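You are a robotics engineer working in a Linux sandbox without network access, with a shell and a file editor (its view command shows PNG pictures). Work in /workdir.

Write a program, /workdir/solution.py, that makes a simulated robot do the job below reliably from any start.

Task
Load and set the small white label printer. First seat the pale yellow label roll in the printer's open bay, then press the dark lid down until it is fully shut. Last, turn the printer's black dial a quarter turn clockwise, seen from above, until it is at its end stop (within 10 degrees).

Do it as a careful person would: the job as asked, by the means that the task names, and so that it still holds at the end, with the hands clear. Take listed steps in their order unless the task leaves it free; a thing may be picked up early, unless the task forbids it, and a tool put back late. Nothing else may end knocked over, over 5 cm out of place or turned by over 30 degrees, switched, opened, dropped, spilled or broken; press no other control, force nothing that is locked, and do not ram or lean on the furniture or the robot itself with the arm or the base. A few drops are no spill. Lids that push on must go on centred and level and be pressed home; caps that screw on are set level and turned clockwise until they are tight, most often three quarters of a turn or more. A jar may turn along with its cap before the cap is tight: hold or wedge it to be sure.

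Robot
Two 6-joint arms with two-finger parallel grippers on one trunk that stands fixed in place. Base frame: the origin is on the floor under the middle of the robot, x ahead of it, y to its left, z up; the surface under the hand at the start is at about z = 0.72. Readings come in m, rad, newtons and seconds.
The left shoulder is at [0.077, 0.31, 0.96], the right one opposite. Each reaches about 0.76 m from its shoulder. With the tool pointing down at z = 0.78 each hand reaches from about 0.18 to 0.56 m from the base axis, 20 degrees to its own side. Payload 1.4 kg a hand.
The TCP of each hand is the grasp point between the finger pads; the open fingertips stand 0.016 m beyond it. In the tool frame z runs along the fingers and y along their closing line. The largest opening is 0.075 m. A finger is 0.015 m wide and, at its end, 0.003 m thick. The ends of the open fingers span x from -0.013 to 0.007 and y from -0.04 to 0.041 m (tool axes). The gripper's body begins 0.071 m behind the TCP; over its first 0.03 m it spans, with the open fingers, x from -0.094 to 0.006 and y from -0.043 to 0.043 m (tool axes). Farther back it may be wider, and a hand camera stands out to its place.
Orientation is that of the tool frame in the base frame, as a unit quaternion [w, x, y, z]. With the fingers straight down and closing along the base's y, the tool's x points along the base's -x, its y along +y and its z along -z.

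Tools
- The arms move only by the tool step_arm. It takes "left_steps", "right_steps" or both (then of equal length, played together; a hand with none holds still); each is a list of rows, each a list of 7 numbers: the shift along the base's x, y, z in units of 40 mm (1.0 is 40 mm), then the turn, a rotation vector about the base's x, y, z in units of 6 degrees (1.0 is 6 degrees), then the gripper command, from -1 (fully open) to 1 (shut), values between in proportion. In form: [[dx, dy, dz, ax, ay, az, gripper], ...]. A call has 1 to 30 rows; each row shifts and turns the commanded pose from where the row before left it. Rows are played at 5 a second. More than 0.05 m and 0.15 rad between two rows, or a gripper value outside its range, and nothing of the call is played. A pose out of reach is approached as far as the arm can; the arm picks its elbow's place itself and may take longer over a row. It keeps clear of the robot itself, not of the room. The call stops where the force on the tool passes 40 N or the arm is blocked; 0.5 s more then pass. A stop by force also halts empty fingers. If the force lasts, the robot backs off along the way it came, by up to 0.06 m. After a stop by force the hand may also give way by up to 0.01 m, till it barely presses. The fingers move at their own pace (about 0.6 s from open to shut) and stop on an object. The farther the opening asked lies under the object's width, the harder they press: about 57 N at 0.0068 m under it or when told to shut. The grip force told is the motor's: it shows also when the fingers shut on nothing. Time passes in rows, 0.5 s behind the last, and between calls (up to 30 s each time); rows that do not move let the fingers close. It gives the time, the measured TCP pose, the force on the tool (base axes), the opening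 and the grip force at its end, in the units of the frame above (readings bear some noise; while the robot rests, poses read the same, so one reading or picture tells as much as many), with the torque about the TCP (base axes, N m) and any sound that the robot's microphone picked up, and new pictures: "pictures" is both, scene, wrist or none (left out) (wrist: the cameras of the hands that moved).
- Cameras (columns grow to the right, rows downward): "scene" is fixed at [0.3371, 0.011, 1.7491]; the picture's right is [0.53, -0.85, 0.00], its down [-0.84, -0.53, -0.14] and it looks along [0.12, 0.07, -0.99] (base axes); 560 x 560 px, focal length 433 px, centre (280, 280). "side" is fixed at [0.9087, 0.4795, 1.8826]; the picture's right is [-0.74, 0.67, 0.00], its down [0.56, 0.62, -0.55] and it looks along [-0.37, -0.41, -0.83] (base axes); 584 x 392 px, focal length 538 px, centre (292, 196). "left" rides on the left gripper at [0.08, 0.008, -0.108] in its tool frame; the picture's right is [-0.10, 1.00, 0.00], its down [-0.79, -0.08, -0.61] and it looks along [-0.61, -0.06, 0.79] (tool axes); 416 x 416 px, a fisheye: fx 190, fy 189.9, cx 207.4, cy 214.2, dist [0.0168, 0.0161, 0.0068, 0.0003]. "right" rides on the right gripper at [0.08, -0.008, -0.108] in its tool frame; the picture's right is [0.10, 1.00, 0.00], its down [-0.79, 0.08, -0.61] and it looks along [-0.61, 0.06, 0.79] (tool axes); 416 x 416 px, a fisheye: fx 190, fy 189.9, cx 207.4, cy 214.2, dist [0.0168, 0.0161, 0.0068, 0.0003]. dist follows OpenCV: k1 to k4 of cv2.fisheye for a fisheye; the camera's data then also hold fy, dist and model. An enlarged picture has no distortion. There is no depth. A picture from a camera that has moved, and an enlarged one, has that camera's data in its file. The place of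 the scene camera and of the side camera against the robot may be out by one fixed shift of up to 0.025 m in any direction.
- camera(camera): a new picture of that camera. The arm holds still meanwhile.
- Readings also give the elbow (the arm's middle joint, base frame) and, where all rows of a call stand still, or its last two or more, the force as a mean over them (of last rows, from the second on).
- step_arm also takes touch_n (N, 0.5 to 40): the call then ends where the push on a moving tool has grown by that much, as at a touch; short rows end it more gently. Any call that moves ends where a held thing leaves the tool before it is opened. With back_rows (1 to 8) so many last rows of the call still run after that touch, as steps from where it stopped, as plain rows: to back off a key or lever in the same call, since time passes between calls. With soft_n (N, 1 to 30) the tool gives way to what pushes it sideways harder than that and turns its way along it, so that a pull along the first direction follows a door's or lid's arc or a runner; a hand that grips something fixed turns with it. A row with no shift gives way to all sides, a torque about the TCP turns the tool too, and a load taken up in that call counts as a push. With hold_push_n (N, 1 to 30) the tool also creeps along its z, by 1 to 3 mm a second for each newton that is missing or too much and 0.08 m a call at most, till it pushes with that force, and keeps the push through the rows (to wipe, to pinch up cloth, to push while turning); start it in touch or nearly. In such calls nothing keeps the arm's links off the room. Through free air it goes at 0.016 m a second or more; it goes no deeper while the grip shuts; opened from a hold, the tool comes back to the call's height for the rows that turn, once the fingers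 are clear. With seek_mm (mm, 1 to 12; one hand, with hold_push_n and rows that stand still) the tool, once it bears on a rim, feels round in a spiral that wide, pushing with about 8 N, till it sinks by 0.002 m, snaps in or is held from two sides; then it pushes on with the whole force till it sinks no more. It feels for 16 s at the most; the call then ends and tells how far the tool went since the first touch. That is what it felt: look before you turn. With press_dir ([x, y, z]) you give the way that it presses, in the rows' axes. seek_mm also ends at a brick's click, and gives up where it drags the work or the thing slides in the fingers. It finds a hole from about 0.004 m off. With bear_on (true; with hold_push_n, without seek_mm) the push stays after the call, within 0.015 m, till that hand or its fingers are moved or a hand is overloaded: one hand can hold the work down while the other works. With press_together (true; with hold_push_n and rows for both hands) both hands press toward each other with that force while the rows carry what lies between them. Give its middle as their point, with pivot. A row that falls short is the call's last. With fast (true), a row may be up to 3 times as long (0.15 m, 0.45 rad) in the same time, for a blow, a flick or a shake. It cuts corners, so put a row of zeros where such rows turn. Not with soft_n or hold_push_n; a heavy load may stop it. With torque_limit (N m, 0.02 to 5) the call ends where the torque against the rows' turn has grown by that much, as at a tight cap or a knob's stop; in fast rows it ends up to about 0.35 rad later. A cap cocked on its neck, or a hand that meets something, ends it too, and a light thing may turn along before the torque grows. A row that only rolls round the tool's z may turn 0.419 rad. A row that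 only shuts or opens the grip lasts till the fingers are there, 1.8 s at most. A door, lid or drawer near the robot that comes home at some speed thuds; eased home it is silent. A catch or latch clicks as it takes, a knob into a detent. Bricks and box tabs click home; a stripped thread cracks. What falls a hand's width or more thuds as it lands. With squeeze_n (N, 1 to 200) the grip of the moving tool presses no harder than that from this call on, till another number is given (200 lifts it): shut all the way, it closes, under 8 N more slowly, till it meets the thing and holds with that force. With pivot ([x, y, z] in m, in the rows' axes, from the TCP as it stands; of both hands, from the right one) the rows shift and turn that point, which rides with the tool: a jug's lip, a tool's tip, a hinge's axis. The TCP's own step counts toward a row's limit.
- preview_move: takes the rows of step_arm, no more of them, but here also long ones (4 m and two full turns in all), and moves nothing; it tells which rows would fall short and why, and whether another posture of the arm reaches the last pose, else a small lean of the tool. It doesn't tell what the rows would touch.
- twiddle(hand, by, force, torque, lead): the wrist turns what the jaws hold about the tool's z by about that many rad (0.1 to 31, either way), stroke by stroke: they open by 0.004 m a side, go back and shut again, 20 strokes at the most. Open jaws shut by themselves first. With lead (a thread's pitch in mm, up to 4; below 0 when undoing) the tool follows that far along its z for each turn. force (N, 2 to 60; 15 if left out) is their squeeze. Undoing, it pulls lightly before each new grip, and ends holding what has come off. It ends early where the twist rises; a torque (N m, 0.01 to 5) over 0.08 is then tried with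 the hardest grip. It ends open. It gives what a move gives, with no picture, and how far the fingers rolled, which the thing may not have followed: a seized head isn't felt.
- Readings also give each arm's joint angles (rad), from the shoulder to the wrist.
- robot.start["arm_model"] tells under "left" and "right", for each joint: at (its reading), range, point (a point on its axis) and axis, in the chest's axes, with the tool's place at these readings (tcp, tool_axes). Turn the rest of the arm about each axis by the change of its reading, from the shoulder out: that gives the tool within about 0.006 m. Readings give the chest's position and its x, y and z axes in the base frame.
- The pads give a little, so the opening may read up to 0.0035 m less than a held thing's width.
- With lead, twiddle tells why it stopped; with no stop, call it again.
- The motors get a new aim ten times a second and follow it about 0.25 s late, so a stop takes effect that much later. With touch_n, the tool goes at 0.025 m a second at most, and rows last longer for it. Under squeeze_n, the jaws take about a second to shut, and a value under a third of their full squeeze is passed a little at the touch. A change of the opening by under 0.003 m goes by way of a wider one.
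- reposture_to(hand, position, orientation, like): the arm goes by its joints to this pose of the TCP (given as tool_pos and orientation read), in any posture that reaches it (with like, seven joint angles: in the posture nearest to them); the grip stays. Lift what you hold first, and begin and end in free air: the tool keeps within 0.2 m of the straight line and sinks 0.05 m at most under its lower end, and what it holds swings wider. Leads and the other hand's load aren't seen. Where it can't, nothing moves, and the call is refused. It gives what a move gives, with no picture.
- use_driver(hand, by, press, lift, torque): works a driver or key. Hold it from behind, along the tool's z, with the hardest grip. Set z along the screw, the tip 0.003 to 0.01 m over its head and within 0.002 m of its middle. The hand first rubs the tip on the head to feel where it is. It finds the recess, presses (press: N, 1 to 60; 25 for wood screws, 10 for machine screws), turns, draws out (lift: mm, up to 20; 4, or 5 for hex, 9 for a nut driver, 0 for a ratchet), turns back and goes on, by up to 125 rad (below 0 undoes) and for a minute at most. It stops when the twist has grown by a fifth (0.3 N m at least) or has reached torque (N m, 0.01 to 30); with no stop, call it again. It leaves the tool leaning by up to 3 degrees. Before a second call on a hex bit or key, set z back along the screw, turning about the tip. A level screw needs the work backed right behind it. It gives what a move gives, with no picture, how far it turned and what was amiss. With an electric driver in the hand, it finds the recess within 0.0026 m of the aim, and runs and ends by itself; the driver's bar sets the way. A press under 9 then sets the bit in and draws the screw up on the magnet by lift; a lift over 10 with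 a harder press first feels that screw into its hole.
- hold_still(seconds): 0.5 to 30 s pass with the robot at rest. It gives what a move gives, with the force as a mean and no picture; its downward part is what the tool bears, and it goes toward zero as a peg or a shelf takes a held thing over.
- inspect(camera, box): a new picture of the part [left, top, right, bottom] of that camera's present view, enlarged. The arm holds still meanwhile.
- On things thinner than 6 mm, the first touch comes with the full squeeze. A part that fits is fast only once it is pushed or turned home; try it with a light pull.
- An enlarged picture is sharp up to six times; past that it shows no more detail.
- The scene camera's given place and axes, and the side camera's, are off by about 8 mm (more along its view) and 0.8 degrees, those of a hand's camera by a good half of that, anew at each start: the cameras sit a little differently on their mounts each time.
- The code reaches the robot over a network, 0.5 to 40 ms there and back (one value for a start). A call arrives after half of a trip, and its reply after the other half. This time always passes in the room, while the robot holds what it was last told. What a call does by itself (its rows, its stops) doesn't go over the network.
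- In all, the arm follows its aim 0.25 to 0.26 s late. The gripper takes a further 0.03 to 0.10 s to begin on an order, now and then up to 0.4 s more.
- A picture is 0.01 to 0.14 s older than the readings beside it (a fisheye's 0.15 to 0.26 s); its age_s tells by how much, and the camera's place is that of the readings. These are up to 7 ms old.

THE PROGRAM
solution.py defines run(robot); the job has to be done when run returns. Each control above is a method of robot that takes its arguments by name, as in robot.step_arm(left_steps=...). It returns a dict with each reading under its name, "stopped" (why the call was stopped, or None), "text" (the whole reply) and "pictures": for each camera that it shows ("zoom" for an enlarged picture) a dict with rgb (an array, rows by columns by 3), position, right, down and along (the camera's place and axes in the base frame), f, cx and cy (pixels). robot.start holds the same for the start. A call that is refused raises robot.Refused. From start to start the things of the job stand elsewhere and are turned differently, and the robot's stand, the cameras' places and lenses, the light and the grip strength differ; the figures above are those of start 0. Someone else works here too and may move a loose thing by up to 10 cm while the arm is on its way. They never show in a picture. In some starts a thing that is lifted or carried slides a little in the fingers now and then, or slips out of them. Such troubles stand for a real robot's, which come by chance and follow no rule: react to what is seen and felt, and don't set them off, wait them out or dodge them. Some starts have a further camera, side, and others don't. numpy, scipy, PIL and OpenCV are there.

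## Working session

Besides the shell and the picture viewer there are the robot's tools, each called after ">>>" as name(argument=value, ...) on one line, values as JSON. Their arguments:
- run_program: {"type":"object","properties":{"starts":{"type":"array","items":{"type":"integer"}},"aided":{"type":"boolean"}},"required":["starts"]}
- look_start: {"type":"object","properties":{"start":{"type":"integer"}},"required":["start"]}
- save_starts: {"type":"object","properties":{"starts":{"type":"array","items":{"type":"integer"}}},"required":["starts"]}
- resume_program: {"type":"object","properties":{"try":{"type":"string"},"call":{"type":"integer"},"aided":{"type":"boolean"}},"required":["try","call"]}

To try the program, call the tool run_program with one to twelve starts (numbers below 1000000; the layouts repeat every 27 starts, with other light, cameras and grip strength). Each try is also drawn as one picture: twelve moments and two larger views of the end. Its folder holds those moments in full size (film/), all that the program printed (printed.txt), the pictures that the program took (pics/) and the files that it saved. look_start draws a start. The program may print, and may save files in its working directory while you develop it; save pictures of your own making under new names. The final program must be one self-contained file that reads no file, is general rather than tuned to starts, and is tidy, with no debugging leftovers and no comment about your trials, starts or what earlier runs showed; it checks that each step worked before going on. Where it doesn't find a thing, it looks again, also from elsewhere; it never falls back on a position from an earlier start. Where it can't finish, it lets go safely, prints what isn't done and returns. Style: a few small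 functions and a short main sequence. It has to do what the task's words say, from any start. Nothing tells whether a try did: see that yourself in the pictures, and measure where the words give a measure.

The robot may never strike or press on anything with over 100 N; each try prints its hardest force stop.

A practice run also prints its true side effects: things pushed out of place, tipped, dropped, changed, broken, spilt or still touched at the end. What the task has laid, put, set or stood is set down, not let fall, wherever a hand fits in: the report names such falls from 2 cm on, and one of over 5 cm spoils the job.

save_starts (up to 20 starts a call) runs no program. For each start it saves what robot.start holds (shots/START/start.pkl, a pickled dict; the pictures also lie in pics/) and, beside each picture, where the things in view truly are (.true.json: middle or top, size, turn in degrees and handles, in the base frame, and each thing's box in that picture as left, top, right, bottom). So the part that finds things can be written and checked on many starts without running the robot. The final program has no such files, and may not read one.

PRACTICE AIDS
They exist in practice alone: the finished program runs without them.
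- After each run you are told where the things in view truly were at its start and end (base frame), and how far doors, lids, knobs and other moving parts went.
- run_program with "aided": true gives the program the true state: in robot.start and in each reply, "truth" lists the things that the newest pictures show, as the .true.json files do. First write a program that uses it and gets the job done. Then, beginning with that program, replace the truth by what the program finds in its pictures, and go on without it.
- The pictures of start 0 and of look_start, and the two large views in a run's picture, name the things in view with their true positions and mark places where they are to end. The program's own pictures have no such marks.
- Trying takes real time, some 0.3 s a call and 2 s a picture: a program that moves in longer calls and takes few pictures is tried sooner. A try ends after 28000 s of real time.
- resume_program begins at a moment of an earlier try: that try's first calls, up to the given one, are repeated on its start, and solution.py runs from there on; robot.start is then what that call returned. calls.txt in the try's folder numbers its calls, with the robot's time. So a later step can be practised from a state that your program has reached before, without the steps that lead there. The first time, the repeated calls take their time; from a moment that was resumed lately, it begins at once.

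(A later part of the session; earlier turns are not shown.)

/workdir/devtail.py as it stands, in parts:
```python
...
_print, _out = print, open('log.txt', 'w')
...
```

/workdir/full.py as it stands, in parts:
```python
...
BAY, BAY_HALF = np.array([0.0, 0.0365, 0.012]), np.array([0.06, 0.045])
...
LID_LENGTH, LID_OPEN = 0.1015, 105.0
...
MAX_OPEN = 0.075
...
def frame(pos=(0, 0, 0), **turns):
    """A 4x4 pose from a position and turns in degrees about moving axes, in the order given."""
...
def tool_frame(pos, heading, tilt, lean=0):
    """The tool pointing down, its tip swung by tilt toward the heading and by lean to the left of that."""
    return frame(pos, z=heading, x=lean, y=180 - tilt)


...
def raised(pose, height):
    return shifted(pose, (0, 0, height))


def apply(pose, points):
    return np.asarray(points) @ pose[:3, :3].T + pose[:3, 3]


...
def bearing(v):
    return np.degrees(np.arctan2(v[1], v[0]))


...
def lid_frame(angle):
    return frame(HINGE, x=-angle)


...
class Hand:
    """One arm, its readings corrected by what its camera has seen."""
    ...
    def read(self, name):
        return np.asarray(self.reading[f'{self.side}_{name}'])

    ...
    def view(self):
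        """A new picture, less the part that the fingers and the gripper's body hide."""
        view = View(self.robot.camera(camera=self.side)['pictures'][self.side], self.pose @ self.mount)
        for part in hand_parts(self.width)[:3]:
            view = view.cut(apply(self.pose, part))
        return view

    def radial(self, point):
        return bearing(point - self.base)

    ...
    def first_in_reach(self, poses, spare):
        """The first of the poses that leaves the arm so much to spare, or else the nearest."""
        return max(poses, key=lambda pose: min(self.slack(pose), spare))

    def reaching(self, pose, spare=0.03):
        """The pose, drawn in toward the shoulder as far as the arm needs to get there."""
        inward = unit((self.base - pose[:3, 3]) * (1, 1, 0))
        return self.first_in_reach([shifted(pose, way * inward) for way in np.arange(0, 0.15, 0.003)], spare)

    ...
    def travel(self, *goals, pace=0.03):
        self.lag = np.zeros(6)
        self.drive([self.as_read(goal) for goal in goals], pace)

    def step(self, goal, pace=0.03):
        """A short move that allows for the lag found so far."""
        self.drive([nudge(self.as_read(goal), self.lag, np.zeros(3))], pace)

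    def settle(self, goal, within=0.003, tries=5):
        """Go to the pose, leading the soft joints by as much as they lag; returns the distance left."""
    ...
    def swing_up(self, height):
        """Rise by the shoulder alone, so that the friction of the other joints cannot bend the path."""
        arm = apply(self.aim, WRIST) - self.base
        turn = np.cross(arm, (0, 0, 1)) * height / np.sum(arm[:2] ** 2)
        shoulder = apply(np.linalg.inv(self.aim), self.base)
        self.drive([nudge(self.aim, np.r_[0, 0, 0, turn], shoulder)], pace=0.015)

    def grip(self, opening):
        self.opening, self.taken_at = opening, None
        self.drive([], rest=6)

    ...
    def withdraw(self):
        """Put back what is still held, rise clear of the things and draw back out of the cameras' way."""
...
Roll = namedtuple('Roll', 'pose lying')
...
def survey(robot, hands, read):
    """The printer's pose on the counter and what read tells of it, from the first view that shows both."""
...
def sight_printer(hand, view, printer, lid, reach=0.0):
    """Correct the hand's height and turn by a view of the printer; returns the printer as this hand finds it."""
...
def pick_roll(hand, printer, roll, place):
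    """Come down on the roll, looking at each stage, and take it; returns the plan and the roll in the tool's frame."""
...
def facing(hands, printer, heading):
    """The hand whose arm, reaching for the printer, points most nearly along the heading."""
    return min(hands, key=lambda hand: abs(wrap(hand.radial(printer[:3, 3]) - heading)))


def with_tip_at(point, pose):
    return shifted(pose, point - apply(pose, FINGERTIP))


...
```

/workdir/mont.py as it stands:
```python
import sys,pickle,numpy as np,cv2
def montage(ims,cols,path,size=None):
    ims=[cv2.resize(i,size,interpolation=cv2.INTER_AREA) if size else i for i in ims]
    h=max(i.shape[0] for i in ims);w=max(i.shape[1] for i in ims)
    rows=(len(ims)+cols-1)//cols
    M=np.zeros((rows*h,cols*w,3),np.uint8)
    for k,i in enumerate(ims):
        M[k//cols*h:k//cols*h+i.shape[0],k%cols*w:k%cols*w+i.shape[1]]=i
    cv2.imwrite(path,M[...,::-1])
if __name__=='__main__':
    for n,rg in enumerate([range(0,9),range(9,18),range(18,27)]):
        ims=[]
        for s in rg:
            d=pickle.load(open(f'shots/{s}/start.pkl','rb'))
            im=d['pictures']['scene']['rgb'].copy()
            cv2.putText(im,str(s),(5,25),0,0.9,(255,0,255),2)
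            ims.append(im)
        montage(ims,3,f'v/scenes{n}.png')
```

```bash
cd /workdir && tail -24 runs/022_start26/log.txt | cut -c1-200; echo; tail -24 runs/021_start19/log.txt | cut -c1-200 | head -18; echo;  grep -v "mv \|plan\|held" runs/022_start27/log.txt | cut -c1-170
```

```text
   TRUE left [(' roll', [0.501, -0.076, 0.754], 68.0, 0), ('l lid', -0.0), (' dial', -30.0), ('inter', [0.475, -0.05, 0.759], -135.0, 0)]
  find#25 printer q 0.62 [ 0.4741 -0.055   0.7204] yaw -134.5 nh 1 f 190 cpu 0.9
  sighted [ 0.4744 -0.0548  0.72  ] dz 0.0011 skew [-0.5  0.4  1.8]
   mv l t 138.4 [0.4521 0.0041 0.8017] err [1.9 2.4 3. ] [ 0.2 -0.7  0.1] lag [0 0 0 0 0 0] F [ 0.2  1.5 -0.1] M [-0.01  0.    0.  ] w 0.0319 0.0 slack 0.080  
   mv l t 139.5 [0.4506 0.0027 0.8   ] err [0.4 1.  1.3] [-0.2 -0.2 -0.1] lag [-2 -2 -2  0  1  0] F [-2.4  2.9  0.6] M [ 0.05 -0.02  0.05] w 0.0319 0.0 slack 0.080  
   mv l t 141.6 [0.4503 0.0021 0.7989] err [0.1 0.4 0.2] [-0.2  0.1 -0.1] lag [-2 -2 -2  0  1  0] F [-3.7  3.8  0.5] M [ 0.   -0.05 -0.02] w 0.0077 0.1 slack 0.079  
   mv l t 143.6 [0.4514 0.0013 0.7979] err [ 0.9 -1.1 -0.8] [ 0.  -0.1  0.1] lag [-2 -2 -2  0  1  0] F [-1.6  1.9 -0.5] M [-0.09  0.    0.  ] w 0.0077 0.5 slack 0.079  
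   mv l t 145.2 [0.452  0.0027 0.7978] err [ 1.1 -0.3 -0.9] [ 0.3 -0.3  0.5] lag [-2 -2 -2  0  1  0] F [-2.4  1.3  0.9] M [ 0.   -0.08  0.06] w 0.0079 0.3 slack 0.080  
   mv l t 146.7 [0.4518 0.0032 0.7978] err [ 0.4 -0.3 -0.9] [ 0.1 -0.5  0.4] lag [-2 -2 -2  0  1  0] F [-4.   2.9  1.3] M [ 0.04 -0.1   0.05] w 0.0079 0.0 slack 0.079  
   mv l t 148.2 [0.4519 0.004  0.7979] err [-0.2  0.1 -0.8] [ 0.2 -0.3  0.2] lag [-2 -2 -2  0  1  0] F [-6.2  2.7  0.3] M [ 0.01 -0.09  0.11] w 0.0079 0.1 slack 0.075  
   mv l t 149.8 [0.452  0.0045 0.7979] err [-0.8  0.3 -0.8] [ 0.2 -0.2  0.4] lag [-2 -2 -2  0  1  0] F [-4.8  3.5  1. ] M [ 0.   -0.11  0.04] w 0.0079 1.0 slack 0.069  
   mv l t 151.3 [0.4523 0.0048 0.7978] err [-1.2  0.5 -0.9] [ 0.2 -0.1  0.5] lag [-2 -2 -2  0  1  0] F [-2.8  1.3  1. ] M [ 0.06 -0.09  0.06] w 0.0079 0.5 slack 0.061  
   mv l t 152.8 [0.4523 0.0049 0.7977] err [-2.   0.7 -1. ] [ 0.4 -0.   0.2] lag [-2 -2 -2  0  1  0] F [-5.4  2.7 -0.1] M [ 0.07 -0.09  0.02] w 0.0078 0.8 slack 0.053  
   mv l t 154.9 [0.4547 0.0041 0.798 ] err [-0.3  0.1 -0.7] [-0.3  0.2  0.9] lag [-2 -2 -2  0  1  0] F [-0.8  1.3  0.7] M [ 0.   -0.03  0.05] w 0.008 0.3 slack 0.043  
   mv l t 156.8 [0.4544 0.0041 0.7979] err [-0.6  0.1 -0.8] [-0.4  0.2  0.5] lag [-2 -2 -2  0  1  0] F [-5.2  3.1  0.4] M [ 0.01 -0.01  0.04] w 0.0321 0.1 slack 0.043  
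   mv l t 158.9 [ 0.4683 -0.0055  0.8671] err [ -3.2   2.1 -13.4] [0.4 1.5 0. ] lag [-2 -2 -2  0  1  0] F [ 3.4 -1.7 -1.6] M [ 0.02  0.02 -0.01] w 0.0321 0.1 slack 0.042  
   mv l t 164.0 [0.2476 0.3301 1.0165] err [-2.4  0.1 -3.5] [-0.1  0.3 -0.3] lag [0 0 0 0 0 0] F [-1.8 -0.3 -2.3] M [-0.02 -0.05 -0.06] w 0.0321 0.1 slack 0.151  
   TRUE scene [(' roll', [0.5, -0.077, 0.754], 64.0, 0), ('l lid', -0.0), (' dial', 60.0)]
  find#26 printer q 0.19 [0.2807 0.044  0.7171] yaw 59.4 nh 18 f 469 cpu 10.1
  find#27 printer q 0.80 [ 0.4731 -0.0423  0.7242] yaw -138.4 nh 18 f 469 cpu 2.8
  overview#28 scene [ 0.472  -0.0402  0.725 ] yaw -138.1 LID 0.56 1.13
  dials [(-78.0, 0.24), (-130.3, 0.24), (-142.0, 0.26), (168.0, 0.49), (163.1, 0.62), (162.1, 0.63)]
SURVEY read_dial 59.8
Done: the roll is seated, the lid is shut and the dial is at its stop.

   TRUE left [(' roll', [0.609, -0.041, 0.754], -132.0, 0), ('l lid', -0.0), (' dial', -30.0), ('inter', [0.581, -0.015, 0.759], -135.0, 0)]
  find#25 printer q 0.65 [ 0.5825 -0.0168  0.7211] yaw -134.6 nh 1 f 190 cpu 0.8
  sighted [ 0.5829 -0.0169  0.72  ] dz 0.0011 skew [-2.  -0.2 -1.3]
   mv l t 155.0 [0.5595 0.04   0.8079] err [ 2.7 -0.2  9.8] [-0.3 -0.8  0.3] lag [0 0 0 0 0 0] F [0.7 0.2 1.9] M [0.05 0.04 0.02] w 0.0318 0.0 slack 0.043  
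   mv l t 156.1 [0.5565 0.041  0.7967] err [-0.3  0.8 -1.4] [0.  0.1 0.3] lag [-2  0 -8  0  1  0] F [ 1.7 -0.3  1. ] M [0.05 0.04 0.02] w 0.0318 0.1 slack 0.043  
   mv l t 158.2 [0.556  0.0413 0.7966] err [-0.8  1.1 -1.5] [0.1 0.3 0.2] lag [-2  0 -8  0  1  0] F [-5.8  3.1  1. ] M [-0.01 -0.03  0.06] w 0.0101 0.1 slack 0.043  
   mv l t 159.7 [0.5564 0.042  0.7965] err [-0.8  0.6 -1.6] [ 0.9 -0.1  0.4] lag [-2  0 -8  0  1  0] F [-2.5  1.1  2.4] M [-0.01 -0.09  0.07] w 0.01 1.7 slack 0.043  
   mv l t 161.3 [0.5579 0.0438 0.7969] err [-0.   1.4 -1.2] [ 0.6 -0.1  0.6] lag [-2  0 -8  0  1  0] F [-6.3  2.7  0.2] M [ 0.01 -0.11  0.07] w 0.0099 1.3 slack 0.040  
   mv l t 162.8 [0.559  0.0442 0.7968] err [ 0.2  1.  -1.3] [ 0.6 -0.1  0.5] lag [-2  0 -8  0  1  0] F [-6.3  3.   1. ] M [ 0.05 -0.08  0.11] w 0.0099 0.5 slack 0.032  
   mv l t 164.4 [0.5599 0.0443 0.7972] err [ 0.6  0.7 -0.9] [ 0.8 -0.3  0.4] lag [-2  0 -8  0  1  0] F [-7.4  3.5  0.9] M [ 0.03 -0.12  0.12] w 0.0099 0.5 slack 0.027  
   mv l t 165.9 [0.5612 0.0434 0.7977] err [ 1.5 -0.5 -0.3] [ 0.3 -0.3  0.2] lag [-2  0 -8  0  1  0] F [-7.4  2.8  1.7] M [ 0.06 -0.06  0.07] w 0.0099 1.1 slack 0.025  
   mv l t 167.5 [0.5614 0.0434 0.7981] err [ 1.3 -0.9  0.2] [ 0.5 -0.3  0.4] lag [-2  0 -8  0  1  0] F [-3.6  1.8  0.5] M [ 0.04 -0.04  0.06] w 0.0101 1.4 slack 0.024  
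   mv l t 169.0 [0.5613 0.0437 0.7983] err [ 1.  -1.2  0.5] [0.2 0.2 0.4] lag [-2  0 -8  0  1  0] F [ 4.1 -0.8  2.7] M [0.05 0.02 0.08] w 0.0101 1.2 slack 0.027  
   mv l t 171.1 [0.5623 0.0426 0.7988] err [ 1.4 -2.8  1.2] [-0.5 -0.   1. ] lag [-2  0 -8  0  1  0] F [-4.3  0.3  1.6] M [-0.01  0.05  0.18] w 0.0105 5.9 slack 0.025  
   mv l t 173.5 [0.5641 0.0412 0.8014] err [ 3.2 -4.2  3.8] [-0.7 -0.5  1. ] lag [-2  0 -8  0  1  0] F [-1.4  0.   0.7] M [ 0.   -0.01 -0.01] w 0.0323 0.0 slack 0.025  
   mv l t 175.6 [0.5739 0.0372 0.8677] err [ -5.1  -0.6 -17.2] [ 0.7  1.5 -0.3] lag [-2  0 -8  0  1  0] F [ 2.3 -0.8 -1.7] M [ 0.   -0.04  0.02] w 0.0323 0.2 slack 0.026  
   mv l t 181.0 [0.2513 0.3285 1.0189] err [ 1.3 -1.5 -1.1] [-0.2  0.  -0.4] lag [0 0 0 0 0 0] F [ 1.1 -1.4 -0.1] M [-0.01  0.   -0.02] w 0.0323 0.1 slack 0.146  
   TRUE scene [(' roll', [0.606, -0.044, 0.754], -135.0, 0), ('l lid', -0.0), (' dial', 58.3)]

   TRUE scene [(' roll', [0.571, 0.151, 0.742], 135.0, 0), ('l lid', 105.0), (' dial', -30.0)]
  find#0 printer q 0.67 [ 0.558  -0.0561  0.7237] yaw -134.7 nh 18 f 769 cpu 3.1
  overview#1 scene [ 0.5576 -0.0555  0.733 ] yaw -134.7 LID 1.03 2.83
  find#2 roll q 0.03 [ 0.5236 -0.1053  0.7651] yaw -0.0 nh 1 f 1949 cpu 1.3
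  find#3 roll q 0.76 [0.5796 0.1478 0.755 ] yaw 0.0 nh 1 f 769 cpu 0.7
SURVEY read_roll (array([-0.1599, -0.1273,  0.0225]), 135, False)
   TRUE left [(' roll', [0.571, 0.151, 0.742], 135.0, 0), ('l lid', 105.0), (' dial', -30.0), ('inter', [0.546, -0.05, 0.759], -135.0, 0)]
  find#4 printer q 0.69 [ 0.542  -0.0435  0.7116] yaw -131.9 nh 1 f 190 cpu 1.2
  sighted [ 0.5467 -0.0471  0.72  ] dz 0.0065 skew [ 0.7 -1.9  2.9]
   TRUE left [(' roll', [0.571, 0.151, 0.742], 135.0, 0), ('l lid', 105.0), (' dial', -30.0), ('inter', [0.546, -0.05, 0.759], -135.0, 0)]
  find#5 roll q 0.70 [0.5721 0.1532 0.7416] yaw 0.0 nh 1 f 190 cpu 0.6
   TRUE left [(' roll', [0.571, 0.151, 0.742], 135.0, 0), ('l lid', 105.0), (' dial', -30.0), ('inter', [0.546, -0.05, 0.759], -135.0, 0)]
  find#6 roll q 0.67 [0.5717 0.151  0.7414] yaw 0.0 nh 1 f 190 cpu 0.5
   TRUE left [(' roll', [0.571, 0.151, 0.742], 135.0, 0), ('l lid', 105.0), (' dial', -30.0), ('inter', [0.546, -0.05, 0.759], -135.0, 0)]
  find#7 roll q 0.60 [0.572  0.1511 0.741 ] yaw -0.0 nh 1 f 190 cpu 0.5
Trouble: the roll slipped out of the fingers
   TRUE scene [(' roll', [0.583, 0.153, 0.742], 139.0, 0), ('l lid', 105.0), (' dial', -30.0)]
  find#8 printer q 0.67 [ 0.5579 -0.056   0.7236] yaw -134.7 nh 18 f 769 cpu 3.0
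  overview#9 scene [ 0.5566 -0.0571  0.7315] yaw -135.5 LID 1.03 2.74
  find#10 roll q 0.00 [ 0.6071 -0.0353  0.7654] yaw -0.0 nh 1 f 1949 cpu 0.8
  find#11 roll q 0.76 [0.5925 0.1494 0.7539] yaw 0.0 nh 1 f 769 cpu 0.6
SURVEY read_roll (array([-0.1704, -0.122 ,  0.0225]), 135, False)
   TRUE left [(' roll', [0.583, 0.153, 0.742], 139.0, 0), ('l lid', 105.0), (' dial', -30.0), ('inter', [0.546, -0.05, 0.759], -135.0, 0)]
  find#12 printer q 0.68 [ 0.5468 -0.0471  0.7204] yaw -135.0 nh 1 f 190 cpu 1.2
  sighted [ 0.5469 -0.047   0.72  ] dz 0.0061 skew [ 0.7 -1.9  3.4]
   TRUE left [(' roll', [0.583, 0.153, 0.742], 139.0, 0), ('l lid', 105.0), (' dial', -30.0), ('inter', [0.546, -0.05, 0.759], -135.0, 0)]
  find#13 roll q 0.74 [0.5831 0.1562 0.7436] yaw 0.0 nh 1 f 190 cpu 0.5
   TRUE left [(' roll', [0.583, 0.153, 0.742], 139.0, 0), ('l lid', 105.0), (' dial', -30.0), ('inter', [0.546, -0.05, 0.759], -135.0, 0)]
  find#14 roll q 0.71 [0.5833 0.1542 0.7429] yaw 0.0 nh 1 f 190 cpu 0.5
   TRUE left [(' roll', [0.583, 0.153, 0.742], 139.0, 0), ('l lid', 105.0), (' dial', -30.0), ('inter', [0.546, -0.05, 0.759], -135.0, 0)]
  find#15 roll q 0.66 [0.5835 0.1532 0.7434] yaw 0.0 nh 1 f 190 cpu 0.5
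   TRUE left [(' roll', [0.41, 0.09, 0.843], 110.0, 2), ('l lid', 105.0), (' dial', -30.0), ('inter', [0.546, -0.05, 0.759], -135.0, 0)]
  find#19 printer q 0.42 [ 0.5437 -0.0505  0.7182] yaw -136.1 nh 1 f 190 cpu 1.1
  sighted [ 0.5475 -0.0469  0.72  ] dz 0.0079 skew [-0.6 -1.9  3.3]
   TRUE scene [(' roll', [0.434, 0.065, 0.742], 109.0, 0), ('l lid', 105.0), (' dial', -30.0)]
  find#20 printer q 0.67 [ 0.558  -0.0559  0.7227] yaw -134.7 nh 18 f 769 cpu 3.4
  overview#21 scene [ 0.5564 -0.0568  0.7324] yaw -135.4 LID 1.03 2.77
  find#22 roll q 0.01 [ 0.6358 -0.0589  0.7706] yaw -0.0 nh 1 f 1949 cpu 1.2
  find#23 roll q 0.76 [0.4428 0.0621 0.7542] yaw 0.0 nh 1 f 769 cpu 0.8
SURVEY read_roll (array([-0.0025, -0.1645,  0.0225]), 135, False)
   TRUE right [(' roll', [0.434, 0.065, 0.742], 109.0, 0), ('l lid', 105.0), (' dial', -30.0), ('inter', [0.546, -0.05, 0.759], -135.0, 0)]
  find#24 printer q 0.67 [ 0.5425 -0.0484  0.7165] yaw -135.2 nh 1 f 190 cpu 1.3
  sighted [ 0.5459 -0.0525  0.72  ] dz 0.0034 skew [ 1.5 -0.4 -0.6]
   TRUE right [(' roll', [0.434, 0.065, 0.742], 109.0, 0), ('l lid', 105.0), (' dial', -30.0), ('inter', [0.546, -0.05, 0.759], -135.0, 0)]
  find#25 roll q 0.73 [0.4333 0.0618 0.7451] yaw -0.0 nh 1 f 190 cpu 0.6
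   TRUE right [(' roll', [0.434, 0.065, 0.742], 109.0, 0), ('l lid', 105.0), (' dial', -30.0), ('inter', [0.546, -0.05, 0.759], -135.0, 0)]
  find#26 roll q 0.68 [0.4347 0.0606 0.7455] yaw 0.0 nh 1 f 190 cpu 0.5
   TRUE right [(' roll', [0.434, 0.065, 0.742], 109.0, 0), ('l lid', 105.0), (' dial', -30.0), ('inter', [0.546, -0.05, 0.759], -135.0, 0)]
  find#27 roll q 0.59 [0.4349 0.0611 0.7452] yaw -0.0 nh 1 f 190 cpu 0.5
   TRUE right [(' roll', [0.532, -0.063, 0.86], 27.0, 2), ('l lid', 105.0), (' dial', -30.0), ('inter', [0.546, -0.05, 0.759], -135.0, 0)]
  find#31 printer q 0.57 [ 0.5426 -0.0573  0.7205] yaw -135.9 nh 1 f 190 cpu 1.2
  sighted [ 0.5459 -0.055   0.72  ] dz 0.0025 skew [ 0.1 -0.9 -0.3]
   TRUE scene [(' roll', [0.575, -0.075, 0.754], 26.0, 0), ('l lid', 105.0), (' dial', -30.0)]
  find#32 printer q 0.69 [ 0.5582 -0.056   0.7223] yaw -134.6 nh 18 f 769 cpu 3.4
  overview#33 scene [ 0.5556 -0.0536  0.7335] yaw -134.7 LID 1.01 2.84
  find#34 roll q 0.75 [ 0.5826 -0.0769  0.77  ] yaw 0.0 nh 1 f 1949 cpu 0.5
SURVEY read_roll (array([-0.0024,  0.0356,  0.0345]), 135, False)
   TRUE scene [(' roll', [0.575, -0.075, 0.754], 26.0, 0), ('l lid', 105.0), (' dial', -30.0)]
  find#35 printer q 0.68 [ 0.5581 -0.056   0.7224] yaw -134.6 nh 18 f 769 cpu 3.2
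  overview#36 scene [ 0.5557 -0.0536  0.7333] yaw -134.7 LID 1.01 2.84
SURVEY read_lid 0.0
   TRUE right [(' roll', [0.575, -0.075, 0.754], 26.0, 0), ('l lid', 105.0), (' dial', -30.0), ('inter', [0.546, -0.05, 0.759], -135.0, 0)]
  find#37 printer q 0.59 [ 0.5444 -0.0446  0.723 ] yaw -134.7 nh 1 f 190 cpu 1.2
  sighted [ 0.5453 -0.052   0.72  ] dz 0.0035 skew [ 1.7 -0.1 -1. ]
   TRUE scene [(' roll', [0.575, -0.075, 0.754], 26.0, 0), ('l lid', -0.0), (' dial', -30.0)]
  find#38 printer q 0.19 [ 0.5292 -0.3151  0.7228] yaw 33.3 nh 18 f 769 cpu 10.2
  find#39 printer q 0.69 [ 0.5565 -0.0557  0.7251] yaw -134.9 nh 18 f 769 cpu 2.8
  overview#40 scene [ 0.557  -0.0559  0.7307] yaw -135.0 LID 0.54 1.12
SURVEY read_lid 1.0
   TRUE scene [(' roll', [0.575, -0.075, 0.754], 26.0, 0), ('l lid', -0.0), (' dial', -30.0)]
  find#41 printer q 0.19 [ 0.5302 -0.3168  0.7208] yaw 33.2 nh 18 f 769 cpu 10.2
  find#42 printer q 0.69 [ 0.5566 -0.0557  0.725 ] yaw -134.9 nh 18 f 769 cpu 2.7
  overview#43 scene [ 0.557  -0.0559  0.7309] yaw -135.0 LID 0.54 1.12
  dials [(-104.8, 0.68), (-105.1, 0.7), (-105.3, 0.7), (-133.5, 0.39), (-164.7, 0.3), (167.6, 0.27)]
SURVEY read_dial -29.7
   TRUE left [(' roll', [0.575, -0.075, 0.754], 26.0, 0), ('l lid', -0.0), (' dial', -30.0), ('inter', [0.546, -0.05, 0.759], -135.0, 0)]
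  find#44 printer q 0.69 [ 0.5501 -0.0425  0.7204] yaw -134.9 nh 1 f 190 cpu 0.8
  sighted [ 0.5495 -0.0474  0.72  ] dz 0.0055 skew [ 1.1 -2.2  2.6]
   TRUE left [(' roll', [0.575, -0.075, 0.754], 26.0, 0), ('l lid', -0.0), (' dial', -30.0), ('inter', [0.546, -0.05, 0.759], -135.0, 0)]
  find#45 printer q 0.70 [ 0.5492 -0.0476  0.7208] yaw -134.7 nh 1 f 190 cpu 0.8
  sighted [ 0.5486 -0.0484  0.72  ] dz 0.0045 skew [ 1.5 -2.1  2.8]
   TRUE scene [(' roll', [0.575, -0.075, 0.754], 26.0, 0), ('l lid', -0.0), (' dial', 57.6)]
  find#46 printer q 0.21 [ 0.8587 -0.3522  0.7255] yaw 2.0 nh 18 f 769 cpu 10.2
  find#47 printer q 0.71 [ 0.5567 -0.0559  0.7246] yaw -134.9 nh 18 f 769 cpu 2.5
  overview#48 scene [ 0.557  -0.0559  0.7307] yaw -135.0 LID 0.54 1.12
  dials [(-89.0, 0.31), (-127.8, 0.36), (175.8, 0.48), (172.4, 0.56), (170.8, 0.59), (169.2, 0.62)]
SURVEY read_dial 55.8
Done: the roll is seated, the lid is shut and the dial is at its stop.
```

```bash
cd /workdir && grep -c thud runs/02[12]*/log.txt | tr '\n' ' '; echo; grep -h -B1 "slipped" runs/0{14,15,21,22}*/log.txt | grep " mv " | cut -c1-60,150-260; cat runs/022_start32/calls.txt | cut -c1-150 | sed -n 25,45p
```

```text
runs/021_start17/log.txt:1 runs/021_start18/log.txt:1 runs/021_start19/log.txt:1 runs/021_start2/log.txt:1 runs/021_start20/log.txt:1 runs/021_start21/log.txt:1 runs/021_start3/log.txt:1 runs/021_start36/log.txt:1 runs/022_start23/log.txt:1 runs/022_start24/log.txt:1 runs/022_start25/log.txt:1 runs/022_start26/log.txt:1 runs/022_start27/log.txt:1 runs/022_start28/log.txt:1 runs/022_start32/log.txt:1 runs/022_start33/log.txt:1 runs/022_start34/log.txt:1 runs/022_start37/log.txt:1 
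   mv l t 60.2 [0.5868 0.0652 0.8004] err [0. 0. 0.] [0. 0. pped in row 6 (left hand): the held thing left the tool; the commanded pose is now the measured one 
   mv l t 113.6 [0.5089 0.0734 0.8802] err [0. 0. 0.] [0. 0. stopped in row 9 (left hand): the held thing left the tool; the commanded pose is now the measured one 
   mv r t 73.3 [0.5497 0.0711 0.8925] err [0. 0. 0.] [0. 0. pped in row 9 (right hand): the held thing left the tool; the commanded pose is now the measured one ['heard: t
   mv l t 44.4 [0.5653 0.1707 0.8821] err [0. 0. 0.] [0. 0. stopped in row 7 (left hand): the held thing left the tool; the commanded pose is now the measured one 
   mv l t 39.7 [0.5879 0.1837 0.8876] err [0. 0. 0.] [0. 0. stopped in row 7 (left hand): the held thing left the tool; the commanded pose is now the measured one 
   mv l t 40.5 [0.5817 0.1485 0.7974] err [0. 0. 0.] [0. 0. pped in row 7 (left hand): the held thing left the tool; the commanded pose is now the measured one 
   mv l t 66.2 [0.5387 0.1861 0.8057] err [0. 0. 0.] [0. 0. stopped in row 7 (left hand): the held thing left the tool; the commanded pose is now the measured one 
   mv l t 103.3 [0.5484 0.1853 0.8046] err [0. 0. 0.] [0. 0.opped in row 7 (left hand): the held thing left the tool; the commanded pose is now the measured one 
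25 56.7 s step_arm
26 56.7 s camera
27 60.2 s inspect
28 63.5 s camera
29 66.8 s inspect
30 72.8 s step_arm
31 72.8 s camera
32 75.7 s step_arm
33 77.2 s step_arm
34 82.4 s step_arm
35 83.5 s step_arm
36 85.3 s step_arm
37 87.6 s step_arm
38 91.3 s step_arm
39 91.3 s camera
40 105.4 s inspect
41 107.6 s camera
42 121.7 s inspect
43 134.2 s step_arm
44 134.2 s camera
45 136.5 s step_arm
```

```bash
cd /workdir && cat > probe_lid.py <<'EOF'

def run(robot):
    hands = Hand(robot, 'left'), Hand(robot, 'right')
EOF
grep -n "pictures" runs/022_start32/calls.txt | head -3; head -5 runs/022_start32/calls.txt; cat nofixed.py; cat dev.py | head -40
```

```text
1 3.2 s step_arm
2 5.5 s step_arm
3 5.5 s camera
4 8.7 s inspect
5 19.9 s step_arm


_ov = overhead_views


def overhead_views(robot, hands):
    return ((v, n) for v, n in _ov(robot, hands) if n not in ('scene', 'side'))
from core import *
import pickle,time
from mont import montage
def overlay(view,model,pose,scale=2,col=(255,0,255),im=None):
    if im is None:
        im=view.rgb.copy();im[view.open==0]*=0.7
        im=cv2.resize(im.astype(np.uint8),None,fx=scale,fy=scale,interpolation=cv2.INTER_CUBIC)
    p,_=model.contours(view.eye_in(pose))
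    for u,v in (view.project(apply(pose,p))+.5)*scale-.5:
        if abs(u)<5000 and abs(v)<5000: cv2.circle(im,(int(round(u*8)),int(round(v*8))),7,col,-1,cv2.LINE_AA,3)
    return im
def toolpose(r,s):
    q=r[s+'_orientation'];T=np.eye(4);T[:3,:3]=Rotation.from_quat([*q[1:],q[0]]).as_matrix();T[:3,3]=r[s+'_tool_pos'];return T
def show6(T):
    return '%s mm %s deg'%(np.round(T[:3,3]*1000,1),np.round(np.degrees(Rotation.from_matrix(T[:3,:3]).as_rotvec()),1))
def true_printer(T):
    t=T['price label printer'];return frame([*t['centre'][:2],.72],z=t['yaw'])
def V(p):return View(p,camera_pose(p))
```

```bash
cd /workdir && cat > probe_lid.py <<'EOF'


def run(robot):
    hands = Hand(robot, 'left'), Hand(robot, 'right')
    for h in hands:
        h.withdraw()
    printer, _ = survey(robot, hands, read_lid)
    heading = bearing(printer[:, 1]) + 75
    hand = facing(hands, printer, heading)

    def over_lid(angle, gap):
        tip = apply(printer @ lid_frame(angle), (0.04, -0.08, 0.0025 + gap))
        return hand.first_in_reach([with_tip_at(tip, tool_frame(tip, heading, tilt)) for tilt in range(25, 55)], 0.03)

    hand.opening = 0
    hand.travel(hand.reaching(tool_frame(apply(printer, (0.1, 0.06, 0.22)), heading, 25), 0.05))
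    printer = sight_printer(hand, hand.view(), printer, LID_OPEN, 0.048)
    hand.travel(hand.reaching(raised(over_lid(LID_OPEN, 0.03), 0.07)))
    hand.settle(over_lid(LID_OPEN, 0.03), 0.004)
    for angle in (105, 98, 91, 84, 77, 70, 60, 50, 40, 30, 20, 10):
        hand.step(over_lid(angle, 0.002), pace=0.005)
        r = robot.step_arm(**{hand.side + '_steps': [[0] * 6 + [1]]}, pictures='scene')
        _print(angle, [t['now'] for t in r['truth'] if t['name'] == 'label roll lid'], 'thud' in hand.reading['text'], hand.read('force'))
EOF
cat full.py devtail.py probe_lid.py > solution.py
```

```text
(no output)
```

>>> run_program(starts=[32], aided=true)

```text
start 32: the program ran to its end; ended at 47 s after 33 calls; force stops 0; side effects: none; picture: runs/023_start32/film.png
truly, at the start (base frame, m): label roll middle [0.596, 0.19, 0.742], turned 177.0 degrees; label roll bay top [0.571, -0.076, 0.732], turned -135.0 degrees; label roll lid middle [0.616, -0.121, 0.855], turned to 105.0 degrees (shut 0.0, open 105.0); price dial middle [0.525, 0.005, 0.777], turned to -30.0 degrees (shut -60.0, open 60.0); print key middle [0.479, -0.037, 0.777], slid to -0.0 (shut 0.0, open 0.002); parcel middle [0.453, -0.269, 0.755], turned -138.0 degrees; marker pen middle [0.323, -0.358, 0.729], turned -60.0 degrees; price label printer middle [0.546, -0.05, 0.759], turned -135.0 degrees; pen pot middle [0.405, -0.444, 0.769], turned -135.0 degrees; price label printer plug middle [0.629, -0.191, 0.741], turned -135.0 degrees; empty tape core middle [0.545, -0.403, 0.73], turned -135.0 degrees
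truly, at the end (base frame, m): label roll middle [0.596, 0.19, 0.742], turned 177.0 degrees; label roll bay top [0.571, -0.076, 0.732], turned -135.0 degrees; label roll lid middle [0.569, -0.073, 0.801], turned to -0.0 degrees (shut 0.0, open 105.0); price dial middle [0.525, 0.005, 0.777], turned to -30.0 degrees (shut -60.0, open 60.0); print key middle [0.479, -0.037, 0.777], slid to -0.0 (shut 0.0, open 0.002); price label printer middle [0.546, -0.05, 0.759], turned -135.0 degrees; price label printer cord middle [0.61, -0.145, 0.751]; price label printer plug middle [0.629, -0.191, 0.741], turned -135.0 degrees; parcel middle [0.453, -0.269, 0.755], turned -138.0 degrees; memo block middle [0.67, -0.288, 0.731], turned -131.0 degrees; two-unit coin middle [0.751, -0.213, 0.725], turned -105.0 degrees; gift box lid middle [0.757, 0.028, 0.73], turned -128.0 degrees; coin dish middle [0.765, -0.199, 0.727], turned -135.0 degrees; memo block middle [0.607, -0.352, 0.731], turned -138.0 degrees; two-unit coin middle [0.783, -0.182, 0.725], turned -135.0 degrees; empty tape core middle [0.545, -0.403, 0.73], turned -135.0 degrees
truly, parts that move: label roll lid turns from 0 (shut) to 105 (open) degrees: 105 at the start, -0 to 105 on the way, -0 at the end; price dial turns from -60 (shut) to 60 (open) degrees: -30 at the start, -30 to -30 on the way, -30 at the end; print key slides from 0 (shut) to 2 (open) mm: -0 at the start, -0 to -0 on the way, -0 at the end; embossing lever turns from -30 (shut) to 0 (open) degrees: -30 at the start, -30 to -30 on the way, -30 at the end; till zero key slides from 0 (shut) to 2 (open) mm: -0 at the start, -0 to -0 on the way, -0 at the end; sealer arm turns from -18 (shut) to 0 (open) degrees: -18 at the start, -18 to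 -18 on the way, -18 at the end
105 [93.2] False [-1.   0.  -2.2]
98 [88.9] False [ 3.9  0.6 -0.3]
91 [84.4] False [ 5.8  1.  -0.8]
84 [79.9] False [7.8 1.7 0.3]
77 [74.4] False [7.9 0.7 0.5]
70 [-0.0] False [7.  1.7 0.9]
60 [-0.0] False [ 7.2  1.4 -0.3]
50 [-0.0] False [7.  1.8 0.2]
40 [-0.0] False [5.5 2.4 0.4]
30 [-0.0] False [ 5.   1.9 -0.3]
20 [-0.0] False [ 4.8  1.7 -0.3]
10 [-0.0] False [3.5 1.5 1. ]
```

```bash
cd /workdir && cat > probe_lying.py <<'EOF'


_run2 = run


def run(robot):
    hands = Hand(robot, 'left'), Hand(robot, 'right')
    for h in hands:
        h.withdraw()
    printer, roll = survey(robot, hands, read_roll)
    hand = hands[0]
    along_arm = frame(printer[:3, 3], z=hand.radial(printer[:3, 3]))
    hand.travel(hand.reaching(along_arm @ tool_frame((-0.065, 0, 0.17), 0, 30), 0.05))
    printer = sight_printer(hand, hand.view(), printer, LID_OPEN, 0.048)
    plan, held = pick_roll(hand, printer, Roll(printer @ roll.pose, False), BAY)
    tilt = np.degrees(np.arccos(-plan.grasp[2, 2]))
    rng = np.random.default_rng(int(abs(printer[0, 3]) * 1e6))
    heading = rng.uniform(-60, 60)
    spot = np.array([0.40, 0.22, 0.762])
    hand.swing_up(0.05)
    hand.travel(tool_frame(spot + (0, 0, 0.08), heading, tilt - 65))
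    hand.settle(tool_frame(spot, heading, tilt - 65))
    hand.grip(MAX_OPEN)
    hand.travel(raised(hand.pose, 0.1))
    _print('prelude done', heading)
    globals()['Hand'] = lambda robot, side: hands[side == 'right']
    _run2(robot)
EOF
cat full.py devtail.py probe_lying.py > solution.py
```

```text
(no output)
```

>>> run_program(starts=[32,34,24], aided=true)

```text
start 32: the program crashed; ended at 36 s after 16 calls; force stops 0; side effects: label roll is still touched; picture: runs/024_start32/film.png
truly, at the start (base frame, m): label roll middle [0.596, 0.19, 0.742], turned 177.0 degrees; label roll bay top [0.571, -0.076, 0.732], turned -135.0 degrees; label roll lid middle [0.616, -0.121, 0.855], turned to 105.0 degrees (shut 0.0, open 105.0); price dial middle [0.525, 0.005, 0.777], turned to -30.0 degrees (shut -60.0, open 60.0); print key middle [0.479, -0.037, 0.777], slid to -0.0 (shut 0.0, open 0.002); parcel middle [0.453, -0.269, 0.755], turned -138.0 degrees; marker pen middle [0.323, -0.358, 0.729], turned -60.0 degrees; price label printer middle [0.546, -0.05, 0.759], turned -135.0 degrees; pen pot middle [0.405, -0.444, 0.769], turned -135.0 degrees; price label printer plug middle [0.629, -0.191, 0.741], turned -135.0 degrees; empty tape core middle [0.545, -0.403, 0.73], turned -135.0 degrees
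truly, at the end (base frame, m): label roll middle [0.397, 0.226, 0.828], turned 176.0 degrees; label roll bay top [0.571, -0.076, 0.732], turned -135.0 degrees; label roll lid middle [0.616, -0.121, 0.855], turned to 105.0 degrees (shut 0.0, open 105.0); price dial middle [0.525, 0.005, 0.777], turned to -30.0 degrees (shut -60.0, open 60.0); print key middle [0.479, -0.037, 0.777], slid to -0.0 (shut 0.0, open 0.002); price label printer middle [0.546, -0.05, 0.759], turned -135.0 degrees; marker pen middle [0.323, -0.358, 0.729], turned -60.0 degrees; pen pot middle [0.405, -0.444, 0.769], turned -135.0 degrees; parcel middle [0.453, -0.269, 0.755], turned -138.0 degrees; gift box lid middle [0.757, 0.028, 0.73], turned -128.0 degrees; empty tape core middle [0.545, -0.403, 0.73], turned -135.0 degrees; embossing lever middle [0.557, -0.542, 0.797], turned to -30.0 degrees (shut -30.0, open 0.0); till zero key middle [0.32, -0.716, 0.823], slid to -0.0 (shut 0.0, open 0.002)
truly, parts that move: label roll lid turns from 0 (shut) to 105 (open) degrees: 105 at the start, 105 to 105 on the way, 105 at the end; price dial turns from -60 (shut) to 60 (open) degrees: -30 at the start, -30 to -30 on the way, -30 at the end; print key slides from 0 (shut) to 2 (open) mm: -0 at the start, -0 to -0 on the way, -0 at the end; embossing lever turns from -30 (shut) to 0 (open) degrees: -30 at the start, -30 to -30 on the way, -30 at the end; till zero key slides from 0 (shut) to 2 (open) mm: -0 at the start, -0 to -0 on the way, -0 at the end; spray bottle trigger turns from 0 (shut) to 20 (open) degrees: -0 at the start, -0 to -0 on the way, -0 at the end
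Traceback (most recent call last):
  File "solution.py", line 1063, in run
    hand.travel(tool_frame(spot + (0, 0, 0.08), heading, tilt - 65))
    ~~~~~~~~~~~^^^^^^^^^^^^^^^^^^^^^^^^^^^^^^^^^^^^^^^^^^^^^^^^^^^^^
  File "solution.py", line 545, in travel
    self.drive([self.as_read(goal) for goal in goals], pace)
    ~~~~~~~~~~^^^^^^^^^^^^^^^^^^^^^^^^^^^^^^^^^^^^^^^^^^^^^^
  File "solution.py", line 1008, in _move
    _drive(self, *a, **kw)
    ~~~~~~^^^^^^^^^^^^^^^^
  File "solution.py", line 541, in drive
    raise Trouble(self.reading['stopped'] or f'the {self.side} arm cannot reach that far')
<run_path>.Trouble: the left arm cannot reach that far

start 34: the program ran to its end; ended at 331 s after 114 calls; force stops 0; side effects: none; picture: runs/024_start34/film.png
truly, at the start (base frame, m): label roll middle [0.516, 0.17, 0.742], turned -125.0 degrees; label roll bay top [0.536, -0.041, 0.732], turned -135.0 degrees; label roll lid middle [0.58, -0.085, 0.855], turned to 105.0 degrees (shut 0.0, open 105.0); price dial middle [0.49, 0.04, 0.777], turned to -30.0 degrees (shut -60.0, open 60.0); print key middle [0.443, -0.002, 0.777], slid to -0.0 (shut 0.0, open 0.002); parcel middle [0.417, -0.233, 0.755], turned -138.0 degrees; marker pen middle [0.288, -0.323, 0.729], turned -60.0 degrees; price label printer middle [0.51, -0.015, 0.759], turned -135.0 degrees; pen pot middle [0.369, -0.409, 0.769], turned -135.0 degrees; price label printer cord middle [0.574, -0.109, 0.751]; price label printer plug middle [0.594, -0.155, 0.741], turned -135.0 degrees
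truly, at the end (base frame, m): label roll middle [0.539, -0.039, 0.758], turned -48.0 degrees; label roll bay top [0.535, -0.042, 0.732], turned -138.0 degrees; label roll lid middle [0.532, -0.039, 0.801], turned to -0.0 degrees (shut 0.0, open 105.0); price dial middle [0.493, 0.042, 0.777], turned to 60.0 degrees (shut -60.0, open 60.0); marker pen middle [0.288, -0.323, 0.729], turned -60.0 degrees; pen pot middle [0.369, -0.409, 0.769], turned -135.0 degrees; parcel middle [0.417, -0.233, 0.755], turned -138.0 degrees; empty tape core middle [0.509, -0.368, 0.73], turned -135.0 degrees; embossing lever middle [0.521, -0.507, 0.797], turned to -30.0 degrees (shut -30.0, open 0.0); till zero key middle [0.284, -0.68, 0.823], slid to -0.0 (shut 0.0, open 0.002); till one key middle [0.306, -0.702, 0.823], slid to -0.0 (shut 0.0, open 0.002); embossing press middle [0.511, -0.497, 0.743], turned -135.0 degrees; memo block middle [0.571, -0.317, 0.731], turned -138.0 degrees; till cash key middle [0.242, -0.723, 0.823], slid to -0.0 (shut 0.0, open 0.002); till two key middle [0.286, -0.723, 0.823], slid to -0.0 (shut 0.0, open 0.002); print key middle [0.444, 0.002, 0.777], slid to -0.0 (shut 0.0, open 0.002)
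truly, parts that move: label roll lid turns from 0 (shut) to 105 (open) degrees: 105 at the start, -0 to 105 on the way, -0 at the end; price dial turns from -60 (shut) to 60 (open) degrees: -30 at the start, -30 to 60 on the way, 60 at the end; print key slides from 0 (shut) to 2 (open) mm: -0 at the start, -0 to -0 on the way, -0 at the end; embossing lever turns from -30 (shut) to 0 (open) degrees: -30 at the start, -30 to -30 on the way, -30 at the end; till zero key slides from 0 (shut) to 2 (open) mm: -0 at the start, -0 to -0 on the way, -0 at the end; till one key slides from 0 (shut) to 2 (open) mm: -0 at the start, -0 to -0 on the way, -0 at the end; till cash key slides from 0 (shut) to 2 (open) mm: -0 at the start, -0 to -0 on the way, -0 at the end; till two key slides from 0 (shut) to 2 (open) mm: -0 at the start, -0 to -0 on the way, -0 at the end
prelude done 47.18161649185677
Trouble: the roll is not where it was
Trouble: the roll is not where it was
Trouble: the roll is not where it was

start 24: the program crashed; ended at 41 s after 20 calls; force stops 0; side effects: label roll on the floor; label roll was dropped, not set down; picture: runs/024_start24/film.png
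truly, at the start (base frame, m): label roll middle [0.59, 0.122, 0.742], turned -159.0 degrees; label roll bay top [0.536, -0.112, 0.732], turned -135.0 degrees; label roll lid middle [0.58, -0.156, 0.855], turned to 105.0 degrees (shut 0.0, open 105.0); price dial middle [0.49, -0.03, 0.777], turned to -30.0 degrees (shut -60.0, open 60.0); parcel middle [0.417, -0.304, 0.755], turned -138.0 degrees; print key middle [0.443, -0.073, 0.777], slid to -0.0 (shut 0.0, open 0.002); marker pen middle [0.288, -0.394, 0.729], turned -60.0 degrees; price label printer middle [0.51, -0.086, 0.759], turned -135.0 degrees; pen pot middle [0.369, -0.479, 0.769], turned -135.0 degrees; price label printer plug middle [0.594, -0.226, 0.741], turned -135.0 degrees; empty tape core middle [0.509, -0.438, 0.73], turned -135.0 degrees; memo block middle [0.571, -0.387, 0.731], turned -138.0 degrees; memo block middle [0.635, -0.324, 0.731], turned -131.0 degrees
truly, at the end (base frame, m): label roll middle [0.491, 0.225, 0.022], turned -36.0 degrees; label roll bay top [0.536, -0.112, 0.732], turned -135.0 degrees; label roll lid middle [0.58, -0.156, 0.855], turned to 105.0 degrees (shut 0.0, open 105.0); price dial middle [0.49, -0.03, 0.777], turned to -30.0 degrees (shut -60.0, open 60.0); marker pen middle [0.288, -0.394, 0.729], turned -60.0 degrees; print key middle [0.443, -0.073, 0.777], slid to -0.0 (shut 0.0, open 0.002); parcel middle [0.417, -0.304, 0.755], turned -138.0 degrees; price label printer middle [0.51, -0.086, 0.759], turned -135.0 degrees; pen pot middle [0.369, -0.479, 0.769], turned -135.0 degrees; empty tape core middle [0.509, -0.438, 0.73], turned -135.0 degrees; gift box lid middle [0.721, -0.007, 0.73], turned -128.0 degrees; embossing lever middle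 [0.521, -0.578, 0.797], turned to -30.0 degrees (shut -30.0, open 0.0); memo block middle [0.571, -0.387, 0.731], turned -138.0 degrees; price label printer cord middle [0.574, -0.18, 0.751]
truly, parts that move: label roll lid turns from 0 (shut) to 105 (open) degrees: 105 at the start, 105 to 105 on the way, 105 at the end; price dial turns from -60 (shut) to 60 (open) degrees: -30 at the start, -30 to -30 on the way, -30 at the end; print key slides from 0 (shut) to 2 (open) mm: -0 at the start, -0 to -0 on the way, -0 at the end; embossing lever turns from -30 (shut) to 0 (open) degrees: -30 at the start, -30 to -30 on the way, -30 at the end; spray bottle trigger turns from 0 (shut) to 20 (open) degrees: -0 at the start, -0 to -0 on the way, -0 at the end
Traceback (most recent call last):
  File "solution.py", line 1066, in run
    hand.travel(raised(hand.pose, 0.1))
    ~~~~~~~~~~~^^^^^^^^^^^^^^^^^^^^^^^^
  File "solution.py", line 545, in travel
    self.drive([self.as_read(goal) for goal in goals], pace)
    ~~~~~~~~~~^^^^^^^^^^^^^^^^^^^^^^^^^^^^^^^^^^^^^^^^^^^^^^
  File "solution.py", line 1008, in _move
    _drive(self, *a, **kw)
    ~~~~~~^^^^^^^^^^^^^^^^
  File "solution.py", line 541, in drive
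    raise Trouble(self.reading['stopped'] or f'the {self.side} arm cannot reach that far')
<run_path>.Trouble: the left arm cannot reach that far
```

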